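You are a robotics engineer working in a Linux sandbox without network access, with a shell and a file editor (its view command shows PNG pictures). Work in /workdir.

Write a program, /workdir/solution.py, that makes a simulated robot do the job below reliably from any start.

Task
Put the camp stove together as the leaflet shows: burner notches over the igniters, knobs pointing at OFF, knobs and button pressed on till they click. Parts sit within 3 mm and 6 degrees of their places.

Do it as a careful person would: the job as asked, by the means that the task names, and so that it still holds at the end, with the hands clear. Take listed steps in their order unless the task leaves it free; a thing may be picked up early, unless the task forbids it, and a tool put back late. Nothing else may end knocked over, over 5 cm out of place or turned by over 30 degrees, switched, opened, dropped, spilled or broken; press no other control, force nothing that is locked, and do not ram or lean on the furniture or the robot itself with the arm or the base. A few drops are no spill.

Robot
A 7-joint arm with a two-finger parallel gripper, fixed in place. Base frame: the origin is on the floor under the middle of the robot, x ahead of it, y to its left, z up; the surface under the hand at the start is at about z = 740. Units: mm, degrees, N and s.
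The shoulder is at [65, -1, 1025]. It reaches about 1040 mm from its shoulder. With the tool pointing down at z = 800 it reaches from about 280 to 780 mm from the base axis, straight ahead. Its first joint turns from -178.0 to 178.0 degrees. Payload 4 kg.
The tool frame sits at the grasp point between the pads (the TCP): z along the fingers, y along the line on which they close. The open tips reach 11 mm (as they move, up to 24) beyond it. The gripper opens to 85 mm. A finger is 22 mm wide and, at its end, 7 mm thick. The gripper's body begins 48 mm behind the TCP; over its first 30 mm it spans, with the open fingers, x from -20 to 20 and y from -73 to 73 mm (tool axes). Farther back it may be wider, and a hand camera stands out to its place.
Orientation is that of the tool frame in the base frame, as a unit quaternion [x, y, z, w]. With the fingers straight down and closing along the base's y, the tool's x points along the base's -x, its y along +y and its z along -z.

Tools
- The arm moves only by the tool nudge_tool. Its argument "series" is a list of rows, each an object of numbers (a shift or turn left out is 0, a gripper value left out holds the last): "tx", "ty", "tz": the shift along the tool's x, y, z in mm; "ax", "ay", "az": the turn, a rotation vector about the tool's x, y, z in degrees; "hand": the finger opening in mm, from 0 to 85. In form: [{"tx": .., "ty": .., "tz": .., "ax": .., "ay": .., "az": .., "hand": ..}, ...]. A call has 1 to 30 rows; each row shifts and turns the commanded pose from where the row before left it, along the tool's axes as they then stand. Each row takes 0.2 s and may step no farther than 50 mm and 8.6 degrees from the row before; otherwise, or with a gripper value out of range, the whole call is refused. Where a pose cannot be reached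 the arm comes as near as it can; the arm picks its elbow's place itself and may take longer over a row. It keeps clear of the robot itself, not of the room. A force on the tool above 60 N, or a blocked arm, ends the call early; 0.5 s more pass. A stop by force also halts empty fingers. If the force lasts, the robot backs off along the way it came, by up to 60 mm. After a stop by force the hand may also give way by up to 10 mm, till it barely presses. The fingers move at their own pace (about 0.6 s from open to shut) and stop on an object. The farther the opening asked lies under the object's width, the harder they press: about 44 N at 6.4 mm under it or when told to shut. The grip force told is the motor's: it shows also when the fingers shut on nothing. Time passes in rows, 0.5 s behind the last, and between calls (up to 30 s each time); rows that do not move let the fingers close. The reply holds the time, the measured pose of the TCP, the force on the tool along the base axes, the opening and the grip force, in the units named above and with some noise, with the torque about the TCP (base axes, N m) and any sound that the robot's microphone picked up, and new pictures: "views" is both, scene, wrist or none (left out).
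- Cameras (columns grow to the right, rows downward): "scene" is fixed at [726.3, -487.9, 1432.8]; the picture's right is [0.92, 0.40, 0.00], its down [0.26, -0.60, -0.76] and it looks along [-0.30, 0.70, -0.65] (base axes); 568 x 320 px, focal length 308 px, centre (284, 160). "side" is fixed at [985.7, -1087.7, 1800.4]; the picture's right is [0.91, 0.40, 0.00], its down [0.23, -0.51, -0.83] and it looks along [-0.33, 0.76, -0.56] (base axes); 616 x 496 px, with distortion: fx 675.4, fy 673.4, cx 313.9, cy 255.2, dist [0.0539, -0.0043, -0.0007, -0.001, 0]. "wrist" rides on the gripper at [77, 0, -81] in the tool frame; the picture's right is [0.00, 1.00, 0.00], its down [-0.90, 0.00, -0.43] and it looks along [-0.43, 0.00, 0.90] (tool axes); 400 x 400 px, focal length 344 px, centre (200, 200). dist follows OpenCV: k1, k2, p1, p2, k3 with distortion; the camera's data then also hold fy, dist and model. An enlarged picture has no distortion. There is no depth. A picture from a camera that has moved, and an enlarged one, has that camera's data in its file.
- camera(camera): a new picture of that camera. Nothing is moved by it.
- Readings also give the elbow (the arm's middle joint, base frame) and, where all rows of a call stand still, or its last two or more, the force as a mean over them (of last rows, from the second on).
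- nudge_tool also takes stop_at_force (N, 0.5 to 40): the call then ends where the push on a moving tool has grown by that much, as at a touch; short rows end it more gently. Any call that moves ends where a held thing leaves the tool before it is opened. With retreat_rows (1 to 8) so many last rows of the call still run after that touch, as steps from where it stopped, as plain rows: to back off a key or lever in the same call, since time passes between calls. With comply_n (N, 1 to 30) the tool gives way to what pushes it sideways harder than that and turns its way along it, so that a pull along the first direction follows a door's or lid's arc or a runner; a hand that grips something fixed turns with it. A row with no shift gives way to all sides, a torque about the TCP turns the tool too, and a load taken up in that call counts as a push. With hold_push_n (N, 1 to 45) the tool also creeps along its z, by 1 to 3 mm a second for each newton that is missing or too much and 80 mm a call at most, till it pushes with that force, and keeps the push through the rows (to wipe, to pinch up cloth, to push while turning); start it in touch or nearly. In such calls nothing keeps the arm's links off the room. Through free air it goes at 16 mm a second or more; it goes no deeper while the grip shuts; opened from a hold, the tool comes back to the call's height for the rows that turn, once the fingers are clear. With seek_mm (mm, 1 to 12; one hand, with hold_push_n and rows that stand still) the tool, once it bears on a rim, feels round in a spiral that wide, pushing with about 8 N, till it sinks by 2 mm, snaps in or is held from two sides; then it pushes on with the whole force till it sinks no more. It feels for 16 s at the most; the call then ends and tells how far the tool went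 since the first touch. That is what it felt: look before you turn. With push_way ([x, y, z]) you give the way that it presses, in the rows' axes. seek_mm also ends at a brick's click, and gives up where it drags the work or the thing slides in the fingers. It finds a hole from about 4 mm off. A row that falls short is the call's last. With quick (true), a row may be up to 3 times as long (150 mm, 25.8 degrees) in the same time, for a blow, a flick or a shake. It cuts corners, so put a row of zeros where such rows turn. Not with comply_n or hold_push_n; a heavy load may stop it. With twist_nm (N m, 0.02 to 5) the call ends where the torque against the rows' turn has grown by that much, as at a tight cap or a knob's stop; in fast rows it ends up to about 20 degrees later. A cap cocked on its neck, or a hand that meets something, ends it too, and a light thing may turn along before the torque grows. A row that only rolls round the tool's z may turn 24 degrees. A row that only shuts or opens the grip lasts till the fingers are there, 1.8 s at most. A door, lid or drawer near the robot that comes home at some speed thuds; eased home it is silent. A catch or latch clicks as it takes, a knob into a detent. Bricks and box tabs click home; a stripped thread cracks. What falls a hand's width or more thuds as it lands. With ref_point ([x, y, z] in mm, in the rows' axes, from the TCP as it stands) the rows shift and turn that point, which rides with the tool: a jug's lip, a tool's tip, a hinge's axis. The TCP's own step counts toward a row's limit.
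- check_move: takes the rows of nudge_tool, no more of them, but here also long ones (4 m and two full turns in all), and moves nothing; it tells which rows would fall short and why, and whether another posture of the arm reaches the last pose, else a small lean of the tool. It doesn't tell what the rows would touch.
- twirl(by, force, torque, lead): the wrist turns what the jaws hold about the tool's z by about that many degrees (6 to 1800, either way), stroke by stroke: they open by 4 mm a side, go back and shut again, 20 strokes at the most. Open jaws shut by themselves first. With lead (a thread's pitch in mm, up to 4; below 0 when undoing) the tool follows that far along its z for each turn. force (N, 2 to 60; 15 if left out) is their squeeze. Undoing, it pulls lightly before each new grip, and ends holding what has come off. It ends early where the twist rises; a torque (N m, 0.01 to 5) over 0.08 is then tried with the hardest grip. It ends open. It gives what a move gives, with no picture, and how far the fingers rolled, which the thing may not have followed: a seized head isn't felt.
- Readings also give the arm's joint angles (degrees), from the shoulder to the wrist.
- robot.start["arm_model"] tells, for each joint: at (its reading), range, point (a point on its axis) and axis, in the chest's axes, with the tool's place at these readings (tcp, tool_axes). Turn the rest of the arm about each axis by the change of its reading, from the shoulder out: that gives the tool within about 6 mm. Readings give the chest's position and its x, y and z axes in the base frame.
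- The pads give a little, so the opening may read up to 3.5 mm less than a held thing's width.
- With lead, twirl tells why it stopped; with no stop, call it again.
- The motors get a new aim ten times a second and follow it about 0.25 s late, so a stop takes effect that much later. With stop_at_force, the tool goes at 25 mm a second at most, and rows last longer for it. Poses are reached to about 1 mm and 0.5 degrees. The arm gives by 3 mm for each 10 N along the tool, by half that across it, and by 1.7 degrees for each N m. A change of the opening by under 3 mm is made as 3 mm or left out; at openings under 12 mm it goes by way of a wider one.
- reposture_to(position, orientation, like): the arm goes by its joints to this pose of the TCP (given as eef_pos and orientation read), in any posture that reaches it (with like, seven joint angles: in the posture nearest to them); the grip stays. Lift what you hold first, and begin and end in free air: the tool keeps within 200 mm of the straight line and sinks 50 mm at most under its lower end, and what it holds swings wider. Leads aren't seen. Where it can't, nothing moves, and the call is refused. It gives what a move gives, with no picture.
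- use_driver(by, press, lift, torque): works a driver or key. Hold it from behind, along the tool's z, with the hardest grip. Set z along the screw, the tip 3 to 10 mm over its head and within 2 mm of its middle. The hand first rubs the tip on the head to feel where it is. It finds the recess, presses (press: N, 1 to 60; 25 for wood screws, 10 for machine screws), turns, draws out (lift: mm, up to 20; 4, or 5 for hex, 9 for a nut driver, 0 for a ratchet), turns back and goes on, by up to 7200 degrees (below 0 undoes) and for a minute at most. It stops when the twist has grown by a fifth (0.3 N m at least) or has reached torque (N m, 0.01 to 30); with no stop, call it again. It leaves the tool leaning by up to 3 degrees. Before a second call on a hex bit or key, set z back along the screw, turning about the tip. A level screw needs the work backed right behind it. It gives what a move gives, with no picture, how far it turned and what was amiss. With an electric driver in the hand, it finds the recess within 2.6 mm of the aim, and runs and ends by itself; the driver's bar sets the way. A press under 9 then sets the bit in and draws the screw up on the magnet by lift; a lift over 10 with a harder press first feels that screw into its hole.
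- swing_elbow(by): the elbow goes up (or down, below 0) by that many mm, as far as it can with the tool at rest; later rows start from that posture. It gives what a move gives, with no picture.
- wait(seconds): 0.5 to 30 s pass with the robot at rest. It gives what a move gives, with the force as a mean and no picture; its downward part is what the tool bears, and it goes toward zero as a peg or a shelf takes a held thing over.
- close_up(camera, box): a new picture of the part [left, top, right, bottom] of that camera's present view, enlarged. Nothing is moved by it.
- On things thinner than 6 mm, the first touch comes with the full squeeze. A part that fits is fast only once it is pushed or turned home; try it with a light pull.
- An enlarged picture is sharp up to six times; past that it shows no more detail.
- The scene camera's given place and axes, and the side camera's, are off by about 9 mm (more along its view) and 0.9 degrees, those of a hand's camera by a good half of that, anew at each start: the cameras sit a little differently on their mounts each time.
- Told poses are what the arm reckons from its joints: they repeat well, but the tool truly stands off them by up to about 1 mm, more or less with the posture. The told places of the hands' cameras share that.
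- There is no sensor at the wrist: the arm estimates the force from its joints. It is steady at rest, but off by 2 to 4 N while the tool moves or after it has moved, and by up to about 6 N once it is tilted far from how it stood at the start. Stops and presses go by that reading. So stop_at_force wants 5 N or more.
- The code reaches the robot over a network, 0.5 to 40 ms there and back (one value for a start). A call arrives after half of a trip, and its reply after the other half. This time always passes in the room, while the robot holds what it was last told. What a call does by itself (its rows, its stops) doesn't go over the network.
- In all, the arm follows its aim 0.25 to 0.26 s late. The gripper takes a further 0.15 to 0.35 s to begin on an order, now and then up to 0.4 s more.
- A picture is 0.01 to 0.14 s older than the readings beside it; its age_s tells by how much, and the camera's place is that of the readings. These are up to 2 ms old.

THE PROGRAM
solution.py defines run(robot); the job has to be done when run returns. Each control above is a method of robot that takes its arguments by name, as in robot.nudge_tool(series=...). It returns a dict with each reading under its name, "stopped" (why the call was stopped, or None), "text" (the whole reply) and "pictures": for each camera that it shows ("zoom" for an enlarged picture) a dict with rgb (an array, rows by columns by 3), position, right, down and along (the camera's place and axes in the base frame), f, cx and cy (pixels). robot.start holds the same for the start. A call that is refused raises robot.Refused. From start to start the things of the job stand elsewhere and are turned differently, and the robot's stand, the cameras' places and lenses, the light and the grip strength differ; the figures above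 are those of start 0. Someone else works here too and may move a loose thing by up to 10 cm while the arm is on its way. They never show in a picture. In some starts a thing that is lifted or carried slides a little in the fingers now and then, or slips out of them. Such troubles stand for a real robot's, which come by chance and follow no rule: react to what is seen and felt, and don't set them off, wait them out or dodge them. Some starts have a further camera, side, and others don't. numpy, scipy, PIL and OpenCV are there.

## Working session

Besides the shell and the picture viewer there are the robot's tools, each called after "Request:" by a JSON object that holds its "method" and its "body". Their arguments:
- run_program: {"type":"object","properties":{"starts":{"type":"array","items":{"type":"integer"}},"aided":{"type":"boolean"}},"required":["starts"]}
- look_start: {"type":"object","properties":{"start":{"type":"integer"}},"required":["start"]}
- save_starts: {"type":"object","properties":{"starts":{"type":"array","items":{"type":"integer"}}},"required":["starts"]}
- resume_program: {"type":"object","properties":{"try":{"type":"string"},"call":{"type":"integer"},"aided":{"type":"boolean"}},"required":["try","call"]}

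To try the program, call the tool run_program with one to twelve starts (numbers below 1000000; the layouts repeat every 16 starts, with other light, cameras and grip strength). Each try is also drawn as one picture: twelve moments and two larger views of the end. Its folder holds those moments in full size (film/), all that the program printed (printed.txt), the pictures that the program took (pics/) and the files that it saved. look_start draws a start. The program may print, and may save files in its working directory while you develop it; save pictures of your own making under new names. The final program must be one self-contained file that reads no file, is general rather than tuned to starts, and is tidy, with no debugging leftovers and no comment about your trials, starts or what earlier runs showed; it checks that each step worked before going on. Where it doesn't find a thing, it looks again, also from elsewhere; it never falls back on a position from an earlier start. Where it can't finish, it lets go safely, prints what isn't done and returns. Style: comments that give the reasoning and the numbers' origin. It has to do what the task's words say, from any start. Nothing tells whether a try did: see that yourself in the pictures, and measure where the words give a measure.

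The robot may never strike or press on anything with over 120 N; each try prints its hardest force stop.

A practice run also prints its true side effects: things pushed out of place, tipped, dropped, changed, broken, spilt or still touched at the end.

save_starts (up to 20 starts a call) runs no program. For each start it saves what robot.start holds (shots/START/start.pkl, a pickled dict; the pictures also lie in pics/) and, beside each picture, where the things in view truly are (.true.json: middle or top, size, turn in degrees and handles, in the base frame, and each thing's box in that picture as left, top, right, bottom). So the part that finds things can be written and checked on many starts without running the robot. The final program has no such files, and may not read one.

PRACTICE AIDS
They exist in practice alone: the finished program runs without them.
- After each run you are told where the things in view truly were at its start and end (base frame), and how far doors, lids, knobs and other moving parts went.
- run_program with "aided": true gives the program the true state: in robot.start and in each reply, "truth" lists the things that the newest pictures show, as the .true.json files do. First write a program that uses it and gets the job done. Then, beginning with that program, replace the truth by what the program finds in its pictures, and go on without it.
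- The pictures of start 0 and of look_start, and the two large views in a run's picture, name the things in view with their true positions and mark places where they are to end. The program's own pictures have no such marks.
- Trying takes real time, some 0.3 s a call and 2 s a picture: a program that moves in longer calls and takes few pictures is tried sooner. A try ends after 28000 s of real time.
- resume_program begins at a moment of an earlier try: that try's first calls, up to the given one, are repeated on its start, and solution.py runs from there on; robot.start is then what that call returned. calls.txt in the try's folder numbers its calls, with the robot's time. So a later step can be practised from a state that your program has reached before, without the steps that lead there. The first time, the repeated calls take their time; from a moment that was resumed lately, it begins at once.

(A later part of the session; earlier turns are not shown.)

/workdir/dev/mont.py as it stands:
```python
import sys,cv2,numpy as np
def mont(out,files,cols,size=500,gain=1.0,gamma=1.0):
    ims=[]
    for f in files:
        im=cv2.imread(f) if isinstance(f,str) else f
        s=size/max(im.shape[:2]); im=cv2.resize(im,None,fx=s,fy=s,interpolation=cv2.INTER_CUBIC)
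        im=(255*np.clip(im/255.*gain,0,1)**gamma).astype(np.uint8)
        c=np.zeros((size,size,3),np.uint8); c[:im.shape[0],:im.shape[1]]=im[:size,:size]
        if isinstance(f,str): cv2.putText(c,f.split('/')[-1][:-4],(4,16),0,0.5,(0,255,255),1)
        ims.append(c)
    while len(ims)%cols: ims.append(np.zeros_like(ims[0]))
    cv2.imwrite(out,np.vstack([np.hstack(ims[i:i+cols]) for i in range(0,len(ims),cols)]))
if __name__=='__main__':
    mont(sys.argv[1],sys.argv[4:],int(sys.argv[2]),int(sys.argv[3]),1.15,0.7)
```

```bash
cd /workdir; grep -n "" runs/011_start0/log.txt | sed -n '/===== pan support/,$p' | cut -c1-250 | head -130
```

```text
152:  locate t=257.1 ===== pan support [275.56 685.87 740.  ] [ 0.    0.   37.62]
153:      fit 54 inspect q=0.79 n=434 (0.79) spread=[0.04 0.04 0.01 0.01 0.01 0.04]
154:  inspect t=263.5 True [275.49 685.53 740.01] [ 0.    0.   37.67]
155:      nudge t=266.7 {'stop_at_force': 8.0} pos=[269.1, 636.0, 792.5] F=[0.5, -2.2, 0.5] w=19.9 gf=0.1 stopped=None [] 
156:      nudge t=268.2 {} pos=[269.1, 636.0, 793.0] F=[0.5, -1.5, 0.3] w=6.1 gf=43.7 stopped=None [] 
157:  take t=268.2 tilt 8 miss [-0.   -0.02 -0.02] [ 0.   -0.2   0.15] q=[73.6, 57.2, 5.9, 62.0, -8.1, 53.5, 16.2]
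158:      nudge t=270.1 {} pos=[269.4, 635.9, 908.2] F=[0.1, -0.4, 0.2] w=0.0 gf=35.5 stopped=stopped in row 7: the held thing left the tool; the commanded pose is now the measured one [('stopped in row 7', 'the held thing left the tool; the commande
159:  !! bring t=270.1: a move was stopped: stopped in row 7: the held thing left the tool; the commanded pose is now the measured one
160:      nudge t=272.3 {} pos=[269.4, 635.7, 908.2] F=[-0.1, -0.5, 0.2] w=14.1 gf=0.0 stopped=None [] 
161:  release t=273.8 
162:      fit 55 inspect q=0.92 n=674 (0.92) spread=[0.04 0.04 0.01 0.01 0.01 0.04]
163:  inspect t=278.5 True [273.52 673.69 740.  ] [ 0.    0.   39.63]
164:  locate t=278.5 ===== pan support [273.52 673.69 740.  ] [ 0.    0.   39.63]
165:      fit 56 inspect q=0.85 n=381 (0.85) spread=[0.04 0.04 0.01 0.01 0.01 0.04]
166:  inspect t=284.9 True [273.15 673.69 740.01] [-0.    0.   39.66]
167:      nudge t=288.0 {'stop_at_force': 8.0} pos=[269.2, 625.7, 791.4] F=[-0.7, -1.2, 1.1] w=19.5 gf=0.1 stopped=None [] 
168:      nudge t=289.6 {} pos=[269.3, 625.7, 791.3] F=[-0.7, -0.9, 1.0] w=6.1 gf=43.4 stopped=None [] 
169:  take t=289.6 tilt 0 miss [-0.14  0.64  0.38] [ 0.07 -0.24 -0.15] q=[73.3, 61.9, 5.3, 51.1, -5.1, 67.5, 15.9]
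170:      fit 57 measure_held q=0.93 n=171 (0.92 0.92 0.92 0.92 0.92 0.93 0.92 0.92) spread=[0.05 0.04 0.08 0.06 0.11 0.04]
171:  measure_held t=293.9 change [ 0.35  0.22 -1.17] [-0.    0.26 -0.22] F=[0.2, -0.1, -4.6] w=6.1
172:      fit 58 fit_stove q=0.92 n=193 (0.92) spread=[0.07 0.1  0.11 0.07 0.07 0.04]
173:  bring t=293.9 stove change [-0.08  1.1   0.05] [ 0.07 -0.01 -0.02] q=[51.1, 37.5, 4.7, 79.5, -3.5, 63.4, 45.6]
174:      fit 59 measure_held q=0.88 n=171 (0.87 0.87 0.87 0.87 0.87 0.88 0.87 0.87) spread=[0.06 0.03 0.08 0.06 0.11 0.04]
175:  measure_held t=296.6 change [-0.34  0.    0.47] [ 0.05 -0.29  0.06] F=[-0.1, 0.5, -2.8] w=6.1
176:      nudge t=297.7 {'stop_at_force': 8.0} pos=[413.3, 443.0, 872.0] F=[-0.5, 0.6, -2.2] w=6.1 gf=43.0 stopped=None [] 
177:      nudge t=300.1 {'stop_at_force': 8.0} pos=[413.3, 443.0, 861.3] F=[-0.5, -0.1, -1.1] w=6.1 gf=43.6 stopped=stopped in row 7: the force on the tool changed by as much as was asked; the commanded pose now lies on the ro [('stopped in row 7', "
178:      fit 60 measure_held q=0.82 n=172 (0.81 0.81 0.81 0.81 0.81 0.82 0.80 0.80) spread=[0.06 0.04 0.09 0.06 0.13 0.05]
179:  measure_held t=300.1 change [ 0.01 -0.03  0.05] [-0.09 -0.08 -0.1 ] F=[-0.5, -0.1, -1.1] w=6.1
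180:  seat t=300.1 part in goal [ 0.47 -0.21  0.11] [-0.2   0.04  0.04]
181:      nudge t=301.7 {} pos=[413.3, 443.1, 861.4] F=[-0.3, 0.0, 0.5] w=14.1 gf=0.0 stopped=None [] 
182:  release t=303.2 
183:      fit 61 fit_stove q=0.86 n=340 (0.86) spread=[0.1  0.11 0.2  0.08 0.08 0.04]
184:      fit 62 verify q=0.81 n=668 (0.81) spread=[0.05 0.05 0.13 0.12 0.12 0.05]
185:  verify t=305.7 [0.92 0.76 0.96] [-0.02  0.31 -0.11] stove change [ 0.51 -0.52 -0.94] [-0.   -0.01  0.04]
186:      fit 63 inspect q=0.91 n=676 (0.91) spread=[0.04 0.04 0.01 0.01 0.01 0.04]
187:  inspect t=309.2 True [745.28 201.02 740.  ] [ 0.   -0.   57.04]
188:  locate t=309.2 ===== pan support [745.28 201.02 740.  ] [ 0.   -0.   57.04]
189:      fit 64 inspect q=0.78 n=396 (0.78) spread=[0.04 0.04 0.01 0.01 0.01 0.04]
190:  inspect t=316.9 True [745.31 201.53 740.01] [ 0.    0.   57.07]
191:      nudge t=320.1 {'stop_at_force': 8.0} pos=[698.6, 190.6, 791.8] F=[-0.1, -0.9, 0.2] w=19.5 gf=0.0 stopped=None [] 
192:      nudge t=321.6 {} pos=[698.3, 190.7, 791.7] F=[-0.2, -0.7, 0.1] w=6.1 gf=43.0 stopped=None [] 
193:  take t=321.6 tilt 0 miss [-0.24  0.75 -0.02] [ 0.15 -0.33  0.03] q=[24.5, 63.9, 22.8, 48.7, -21.7, 71.0, 5.5]
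194:      fit 65 measure_held q=0.83 n=172 (0.82 0.83 0.83 0.83 0.82 0.83 0.83 0.83) spread=[0.06 0.04 0.1  0.06 0.12 0.04]
195:  measure_held t=326.1 change [ 0.25  0.51 -1.1 ] [0.05 0.15 0.05] F=[0.6, -1.1, -4.4] w=6.1
196:      fit 66 fit_stove q=0.84 n=231 (0.84) spread=[0.06 0.09 0.09 0.07 0.04 0.03]
197:  bring t=326.1 stove change [-0.35  0.74  1.41] [ 0.05 -0.13 -0.04] q=[54.6, 38.0, 26.4, 79.0, -17.6, 66.8, -24.4]
198:      fit 67 measure_held q=0.88 n=179 (0.88 0.88 0.88 0.88 0.88 0.88 0.88 0.88) spread=[0.06 0.04 0.09 0.06 0.12 0.04]
199:  measure_held t=329.1 change [ 0.08  0.07 -0.09] [0.07 0.1  0.02] F=[-0.4, -0.8, -2.7] w=6.1
200:      nudge t=330.2 {'stop_at_force': 8.0} pos=[512.7, 348.7, 871.5] F=[0.0, -1.5, -3.1] w=6.1 gf=43.4 stopped=None [] 
201:      nudge t=332.1 {'stop_at_force': 8.0} pos=[512.3, 348.0, 861.7] F=[0.3, -1.6, 2.4] w=6.1 gf=43.0 stopped=None [] 
202:      fit 68 measure_held q=0.87 n=185 (0.87 0.87 0.87 0.87 0.87 0.87 0.86 0.86) spread=[0.07 0.04 0.1  0.06 0.13 0.04]
203:  measure_held t=332.1 change [-0.03  0.22  0.03] [-0.13  0.02  0.01] F=[0.3, -1.6, 2.4] w=6.1
204:  seat t=332.1 part in goal [-0.24 -0.15  0.51] [-0.12 -0.17 -0.32]
205:      nudge t=334.2 {} pos=[512.1, 347.8, 861.8] F=[-0.1, -1.6, -0.2] w=14.1 gf=0.1 stopped=None [] 
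206:  release t=335.7 
207:      fit 69 fit_stove q=0.85 n=345 (0.85) spread=[0.11 0.11 0.21 0.08 0.08 0.04]
208:      fit 70 verify q=0.86 n=672 (0.86) spread=[0.04 0.05 0.13 0.13 0.12 0.05]
209:  verify t=338.4 [-0.23  0.52  0.93] [-0.32  0.12 -0.1 ] stove change [-0.26 -1.11 -1.07] [-0.01  0.01  0.03]
210:      fit 71 inspect q=0.73 n=280 (0.73) spread=[0.01 0.02 0.01 0.01 0.01 0.08]
211:  inspect t=341.8 True [192.58 546.4  740.  ] [   0.     -0.   -177.28]
212:  locate t=341.8 ===== knob [192.58 546.4  740.  ] [   0.     -0.   -177.28]
213:      fit 72 inspect q=0.84 n=258 (0.84) spread=[0.02 0.02 0.01 0.01 0.01 0.13]
214:  inspect t=350.1 True [192.96 546.43 740.  ] [  -0.     -0.   -175.53]
215:      nudge t=353.5 {'stop_at_force': 8.0} pos=[192.5, 546.9, 764.9] F=[0.2, -0.3, 0.4] w=51.2 gf=0.0 stopped=None [] 
216:      nudge t=355.2 {} pos=[192.5, 547.0, 764.8] F=[0.3, -0.4, 0.2] w=36.8 gf=43.2 stopped=None [] 
217:  take t=355.2 tilt 0 miss [ 0.41  0.6  -0.32] [ 0.23 -0.11 -0.12] q=[65.1, 54.1, -20.9, 79.7, 22.2, 50.5, 92.2]
218:      fit 73 measure_held q=0.94 n=216 (0.93 0.93 0.93 0.93 0.93 0.93 0.94 0.94) spread=[0.05 0.03 0.07 0.14 0.15 0.19]
219:  measure_held t=363.9 change [ 0.    0.27 -0.72] [0.28 0.18 1.89] F=[0.3, -0.8, -0.7] w=36.8
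220:      fit 74 fit_stove q=0.83 n=111 (0.83) spread=[0.14 0.13 0.32 0.08 0.09 0.05]
221:  bring t=363.9 stove change [0.48 1.21 0.05] [-0.05 -0.03 -0.15] q=[83.3, 34.4, 34.8, 94.0, -22.6, 58.6, -84.6]
222:      fit 75 measure_held q=0.95 n=217 (0.95 0.95 0.95 0.95 0.94 0.93 0.95 0.95) spread=[0.05 0.03 0.07 0.13 0.15 0.19]
223:  measure_held t=366.9 change [-0.14  0.06  0.42] [-0.13  0.33 -0.42] F=[-0.1, -0.9, 0.5] w=36.8
224:      nudge t=368.0 {'stop_at_force': 8.0} pos=[320.1, 394.6, 851.7] F=[-0.3, -1.1, -0.5] w=36.8 gf=43.2 stopped=None [] 
225:      nudge t=370.4 {'stop_at_force': 8.0} pos=[320.9, 394.2, 839.1] F=[-0.8, -2.3, 1.1] w=36.8 gf=43.4 stopped=stopped in row 9: the force on the tool changed by as much as was asked; the commanded pose now lies on the ro [('stopped in row 9', "
226:      nudge t=372.5 {'hold_push_n': 14, 'push_way': [0.012207611322764099, 0.0038507230346968816, 0.999918069722666]} pos=[321.1, 394.2, 838.8] F=[-2.6, -5.3, 14.2] w=36.8 gf=43.4 stopped=None [] 
227:      nudge t=374.6 {'hold_push_n': 24, 'push_way': [0.012207611322764099, 0.0038507230346968816, 0.999918069722666]} pos=[321.1, 394.1, 838.0] F=[-4.3, -7.6, 24.2] w=36.8 gf=43.3 stopped=None [('heard', 'snap')] 
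228:      nudge t=376.8 {'hold_push_n': 35, 'push_way': [0.012207611322764099, 0.0038507230346968816, 0.999918069722666]} pos=[320.9, 394.0, 835.8] F=[-6.0, -9.7, 33.7] w=36.8 gf=43.9 stopped=None [] 
229:  !! seat t=376.8: it did not click
230:      nudge t=378.8 {} pos=[321.5, 394.7, 878.1] F=[-0.9, -0.2, -0.8] w=36.8 gf=43.5 stopped=None [('heard', 'pop')] 
231:      fit 76 measure_held q=0.96 n=217 (0.59 0.54 0.95 0.95 0.95 0.95 0.95 0.96) spread=[0.05 0.03 0.06 0.13 0.15 0.19]
232:  measure_held t=381.0 change [ 0.28 -0.08 -2.59] [0.07 0.55 0.23] F=[0.3, -2.0, -1.0] w=36.8
233:      fit 77 fit_stove q=0.86 n=108 (0.86) spread=[0.13 0.13 0.32 0.08 0.09 0.05]
234:  bring t=381.0 stove change [0.11 0.14 0.34] [-0.02 -0.02  0.06] q=[81.8, 33.9, 32.9, 94.1, -21.8, 58.1, -84.1]
235:      fit 78 measure_held q=0.96 n=218 (0.96 0.96 0.96 0.96 0.95 0.96 0.96 0.96) spread=[0.05 0.03 0.07 0.14 0.15 0.2 ]
236:  measure_held t=384.0 change [-0.17  0.03  0.45] [-0.04  0.37 -0.35] F=[-2.4, -1.4, 0.6] w=36.8
237:      nudge t=385.1 {'stop_at_force': 8.0} pos=[321.6, 394.2, 848.0] F=[-1.0, -1.1, 1.5] w=36.8 gf=43.4 stopped=None [] 
238:      nudge t=387.2 {'stop_at_force': 8.0} pos=[321.1, 394.0, 836.8] F=[-1.1, -2.6, 7.3] w=36.8 gf=43.2 stopped=None [] 
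239:      nudge t=389.3 {'hold_push_n': 14, 'push_way': [0.028435032792723643, 0.012632901565807726, 0.9995158121351084]} pos=[321.2, 394.0, 836.5] F=[-2.0, -4.0, 13.5] w=36.8 gf=43.8 stopped=None [] 
240:      nudge t=391.4 {'hold_push_n': 24, 'push_way': [0.028435032792723643, 0.012632901565807726, 0.9995158121351084]} pos=[321.2, 393.9, 835.6] F=[-4.6, -6.6, 23.8] w=36.8 gf=43.6 stopped=None [('heard', 'snap')] 
241:      nudge t=393.5 {'hold_push_n': 35, 'push_way': [0.028435032792723643, 0.012632901565807726, 0.9995158121351084]} pos=[321.3, 393.8, 835.5] F=[-6.6, -9.5, 35.5] w=36.8 gf=43.6 stopped=None [] 
242:  !! seat t=393.5: it did not click
243:      nudge t=395.6 {} pos=[320.6, 394.2, 875.9] F=[-0.5, -0.9, -1.0] w=36.8 gf=43.8 stopped=None [('heard', 'pop')] 
244:      fit 79 measure_held q=0.92 n=217 (0.91 0.91 0.92 0.92 0.89 0.88 0.92 0.92) spread=[0.05 0.03 0.07 0.14 0.15 0.2 ]
245:  measure_held t=397.6 change [ 0.23  0.03 -0.73] [-0.38  0.22  0.17] F=[0.0, -0.8, -0.1] w=36.8
246:      fit 80 fit_stove q=0.86 n=107 (0.86) spread=[0.13 0.13 0.32 0.08 0.09 0.05]
247:  bring t=397.6 stove change [-0.17 -0.07 -0.16] [ 0.02  0.03 -0.03] q=[80.2, 33.5, 31.0, 94.6, -21.5, 57.2, -83.5]
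248:      fit 81 measure_held q=0.93 n=218 (0.93 0.93 0.93 0.93 0.93 0.90 0.93 0.93) spread=[0.05 0.03 0.07 0.14 0.15 0.2 ]
249:  measure_held t=400.5 change [-0.14  0.01  0.51] [ 0.11  0.55 -0.19] F=[0.1, -0.9, 1.3] w=36.8
250:      nudge t=401.5 {'stop_at_force': 8.0} pos=[321.0, 394.2, 848.8] F=[0.0, -0.3, 1.1] w=36.8 gf=43.7 stopped=None [] 
251:      nudge t=404.1 {'stop_at_force': 8.0} pos=[321.4, 393.9, 836.8] F=[0.7, 0.0, 2.1] w=36.8 gf=43.4 stopped=stopped in row 9: the force on the tool changed by as much as was asked; the commanded pose now lies on the ro [('stopped in row 9', "th
252:      nudge t=406.2 {'hold_push_n': 14, 'push_way': [0.03820332464818114, 0.0046265201101472544, 0.9992592763129579]} pos=[321.4, 393.9, 836.5] F=[-1.0, -2.8, 13.2] w=36.8 gf=43.8 stopped=None [] 
253:      nudge t=408.3 {'hold_push_n': 24, 'push_way': [0.03820332464818114, 0.0046265201101472544, 0.9992592763129579]} pos=[321.2, 393.7, 835.5] F=[-2.4, -5.0, 22.6] w=36.8 gf=44.1 stopped=None [('heard', 'snap')] 
254:      nudge t=410.4 {'hold_push_n': 35, 'push_way': [0.03820332464818114, 0.0046265201101472544, 0.9992592763129579]} pos=[321.2, 393.7, 835.5] F=[-4.6, -7.8, 34.6] w=36.8 gf=43.3 stopped=None [] 
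255:  !! seat t=410.4: it did not click
256:      nudge t=412.5 {} pos=[321.2, 394.9, 875.2] F=[-0.2, -2.0, -1.2] w=36.8 gf=43.5 stopped=None [('heard', 'pop')] 
257:      fit 82 measure_held q=0.93 n=217 (0.93 0.93 0.93 0.93 0.93 0.93 0.93 0.93) spread=[0.05 0.03 0.06 0.14 0.15 0.2 ]
258:  measure_held t=414.5 change [ 0.21 -0.04 -0.64] [0.   0.01 0.15] F=[-0.2, -1.0, -0.4] w=36.8
259:      fit 83 fit_stove q=0.87 n=109 (0.87) spread=[0.14 0.13 0.32 0.08 0.09 0.05]
260:  bring t=414.5 stove change [ 0.12 -0.03  0.05] [-0.01 -0.01 -0.01] q=[78.9, 33.2, 29.4, 94.7, -21.2, 56.9, -84.0]
261:      fit 84 measure_held q=0.94 n=218 (0.91 0.89 0.91 0.89 0.88 0.88 0.93 0.94) spread=[0.05 0.03 0.06 0.14 0.16 0.21]
262:  measure_held t=417.6 change [-0.05  0.07  0.51] [-0.06  0.98 -0.65] F=[0.1, -2.0, -0.1] w=36.8
263:      nudge t=418.6 {'stop_at_force': 8.0} pos=[321.4, 394.0, 847.6] F=[0.3, -1.6, 0.4] w=36.8 gf=43.4 stopped=None [] 
264:      nudge t=421.0 {'stop_at_force': 8.0} pos=[320.9, 393.4, 836.6] F=[1.8, -1.8, 0.7] w=36.8 gf=43.2 stopped=stopped in row 8: the force on the tool changed by as much as was asked; the commanded pose now lies on the ro [('stopped in row 8', "t
265:      nudge t=423.1 {'hold_push_n': 14, 'push_way': [0.05370933466077305, 0.011303230036924176, 0.9984926361075626]} pos=[321.1, 393.6, 836.1] F=[0.8, -4.3, 13.3] w=36.8 gf=43.0 stopped=None [] 
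266:      nudge t=425.3 {'hold_push_n': 24, 'push_way': [0.05370933466077305, 0.011303230036924176, 0.9984926361075626]} pos=[321.5, 393.5, 835.0] F=[-1.0, -8.0, 24.2] w=36.8 gf=43.6 stopped=None [('heard', 'snap')] 
267:      nudge t=427.4 {'hold_push_n': 35, 'push_way': [0.05370933466077305, 0.011303230036924176, 0.9984926361075626]} pos=[321.5, 393.4, 834.9] F=[-2.8, -10.2, 34.9] w=36.8 gf=43.6 stopped=None [] 
268:  !! seat t=427.4: it did not click
269:      nudge t=429.4 {} pos=[320.9, 394.3, 875.4] F=[-1.0, -1.1, -1.0] w=36.8 gf=43.8 stopped=None [('heard', 'pop')] 
270:      fit 85 measure_held q=0.92 n=217 (0.89 0.91 0.91 0.92 0.92 0.92 0.92 0.92) spread=[0.05 0.03 0.06 0.15 0.15 0.21]
271:  measure_held t=431.5 change [ 0.15 -0.04 -0.66] [-0.09 -0.16  0.61] F=[0.4, -1.3, 0.4] w=36.8
272:      fit 86 fit_stove q=0.88 n=109 (0.88) spread=[0.14 0.13 0.32 0.08 0.09 0.05]
273:  bring t=431.5 stove change [ 0.15  0.09 -0.05] [-0.07 -0.03  0.05] q=[77.0, 32.6, 27.6, 95.3, -21.5, 56.1, -83.8]
274:      fit 87 measure_held q=0.94 n=218 (0.93 0.93 0.93 0.93 0.88 0.90 0.94 0.93) spread=[0.05 0.04 0.06 0.15 0.15 0.22]
275:  measure_held t=434.3 change [-0.17  0.03  0.51] [ 0.06  0.5  -0.33] F=[-0.3, -0.8, 1.3] w=36.8
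276:      nudge t=435.4 {'stop_at_force': 8.0} pos=[321.2, 393.8, 847.6] F=[-0.2, -0.9, 1.2] w=36.8 gf=43.4 stopped=None [] 
277:      nudge t=437.7 {'stop_at_force': 8.0} pos=[321.5, 393.5, 836.4] F=[-1.1, -1.2, 2.4] w=36.8 gf=44.0 stopped=stopped in row 8: the force on the tool changed by as much as was asked; the commanded pose now lies on the ro [('stopped in row 8', "
278:      nudge t=439.9 {'hold_push_n': 14, 'push_way': [0.06672708542126075, 0.006235055600907959, 0.9977517828362109]} pos=[321.8, 393.6, 836.1] F=[-2.6, -3.9, 13.5] w=36.8 gf=43.1 stopped=None [] 
279:      nudge t=442.0 {'hold_push_n': 24, 'push_way': [0.06672708542126075, 0.006235055600907959, 0.9977517828362109]} pos=[321.6, 393.2, 835.2] F=[-4.3, -6.0, 23.5] w=36.8 gf=43.2 stopped=None [('heard', 'snap')] 
280:      nudge t=444.1 {'hold_push_n': 35, 'push_way': [0.06672708542126075, 0.006235055600907959, 0.9977517828362109]} pos=[321.7, 393.2, 835.1] F=[-6.1, -8.8, 35.5] w=36.8 gf=43.5 stopped=None [] 
281:  !! seat t=444.1: it did not click
```

```bash
cd /workdir; cat runs/011_start4/log.txt | sed -n '/===== small burner/,$p' | cut -c1-450 | head -50
```

```text
  locate t=180.7 ===== small burner head [537.63  90.96 740.  ] [ 0.    0.   23.49]
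      fit 32 inspect q=0.79 n=280 (0.79) spread=[0.02 0.02 0.01 0.01 0.01 0.09]
  inspect t=186.5 True [538.09  90.47 740.01] [ 0.    0.   23.43]
      nudge t=189.4 {'stop_at_force': 8.0} pos=[539.5, 87.4, 765.2] F=[1.7, 0.8, -0.3] w=58.0 gf=0.1 stopped=None [] 
      nudge t=191.0 {} pos=[539.7, 87.4, 765.6] F=[1.9, 0.5, 0.1] w=43.6 gf=38.4 stopped=None [] 
  take t=191.0 tilt -16 miss [0.16 0.65 0.3 ] [ 0.34 -0.24  0.12] q=[0.7, 49.9, -2.0, 88.0, -14.7, 52.5, -43.8]
      fit 33 measure_held q=0.89 n=262 (0.89 0.89 0.89 0.89 0.89 0.89 0.89 0.89) spread=[0.07 0.02 0.06 0.1  0.08 0.09]
  measure_held t=195.8 change [-0.28  0.67 -0.43] [-0.2  -0.05  0.06] F=[1.0, 0.4, -1.6] w=43.6
      fit 34 fit_stove q=0.83 n=196 (0.83) spread=[0.07 0.19 0.21 0.07 0.06 0.05]
  bring t=195.8 stove change [ 0.15  0.13 -0.  ] [-0.07  0.07 -0.1 ] q=[32.4, 66.6, 16.6, 27.3, -25.8, 74.7, -136.4]
      fit 35 measure_held q=0.88 n=262 (0.87 0.88 0.87 0.88 0.87 0.87 0.87 0.88) spread=[0.07 0.02 0.07 0.11 0.09 0.09]
  measure_held t=198.5 change [-0.06  0.01  0.01] [-0.02 -0.1   0.02] F=[1.6, 2.2, -1.7] w=43.6
      nudge t=199.6 {'stop_at_force': 8.0} pos=[695.7, 379.9, 848.9] F=[0.2, -0.6, -1.9] w=43.6 gf=38.9 stopped=None [] 
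      nudge t=201.9 {'stop_at_force': 8.0} pos=[696.3, 380.4, 835.6] F=[1.4, 0.6, 2.4] w=43.6 gf=38.7 stopped=None [] 
      fit 36 measure_held q=0.88 n=262 (0.87 0.87 0.87 0.87 0.87 0.88 0.88 0.87) spread=[0.06 0.02 0.07 0.11 0.09 0.09]
  measure_held t=201.9 change [ 0.2   0.01 -0.18] [-0.02 -0.02 -0.01] F=[1.4, 0.6, 2.4] w=43.6
  seat t=201.9 part in goal [0.34 0.7  0.21] [0.22 0.16 0.11]
      nudge t=203.5 {} pos=[695.9, 380.4, 832.9] F=[1.1, 1.1, -0.3] w=52.8 gf=0.1 stopped=None [] 
  release t=205.1 
      nudge t=209.3 {} pos=[688.9, 381.1, 923.4] F=[0.7, 0.6, -1.2] w=85.2 gf=0.0 stopped=None [('out of reach, approached as far as the arm can', 'row 4 (row 4: joint 4 at its end (1 is at the shoulder); short by 2.0 mm and 3.0 degrees)')] clock: 209.3
eef_pos: [688.9, 381.1, 923.4]
orientation: [-0.678, 0.731, 0.047, 0.061]
ft_force: [0.7, 0.6, -1.2]
moment: [0.08, 0.02, -0.14]
gripper_width: 85.2
gripper_force: 0.0
joint angles: [28.6, 72.6, 17.4, 2.4, -24.2, 99.8, -123.6]
elbow: [415.9, 187.0, 1149.2]
out of reach, approached as fa
      nudge t=210.7 {} pos=[685.9, 380.3, 924.2] F=[1.8, -0.4, -1.2] w=85.2 gf=0.0 stopped=None [('out of reach, approached as far as the arm can', 'row 1 (row 1: joint 4 at its end (1 is at the shoulder); short by 3.0 mm and 3.0 degrees)')] clock: 210.7
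eef_pos: [685.9, 380.3, 924.2]
orientation: [-0.696, 0.715, 0.04, 0.055]
ft_force: [1.8, -0.4, -1.2]
moment: [0.22, 0.13, -0.31]
gripper_width: 85.2
gripper_force: 0.0
joint angles: [29.0, 72.6, 19.8, 2.0, -25.9, 100.7, -121.2]
elbow: [414.9, 189.9, 1149.1]
out of reach, approached as f
        move travel 63 miss [ 1.99  4.93 48.35] [-11.64 -25.99  82.73]
  !! verify t=210.7: the arm fell short of a pose
      nudge t=212.8 {} pos=[683.2, 379.7, 926.7] F=[0.7, 2.3, -1.2] w=85.2 gf=0.0 stopped=None [('out of reach, approached as far as the arm can', 'row 1 (row 1: joint 4 at its end (1 is at the shoulder); short by 5.0 mm and 3.0 degrees)')] clock: 212.8
eef_pos: [683.2, 379.7, 926.7]
orientation: [0.713, -0.698, -0.034, -0.051]
ft_force: [0.7, 2.3, -1.2]
moment: [-0.17, -0.09, -0.42]
gripper_width: 85.2
gripper_force: 0.0
joint angles: [29.5, 72.0, 20.1, 2.8, -25.3, 100.8, -118.5]
elbow: [411.9, 192.1, 1153.0]
```

```bash
cd /workdir; python3 dev/mont.py /tmp/m.png 3 600 $(ls runs/011_start0/fit_0{71,72,73,74,75,76}*)
```

```text
(no output)
```

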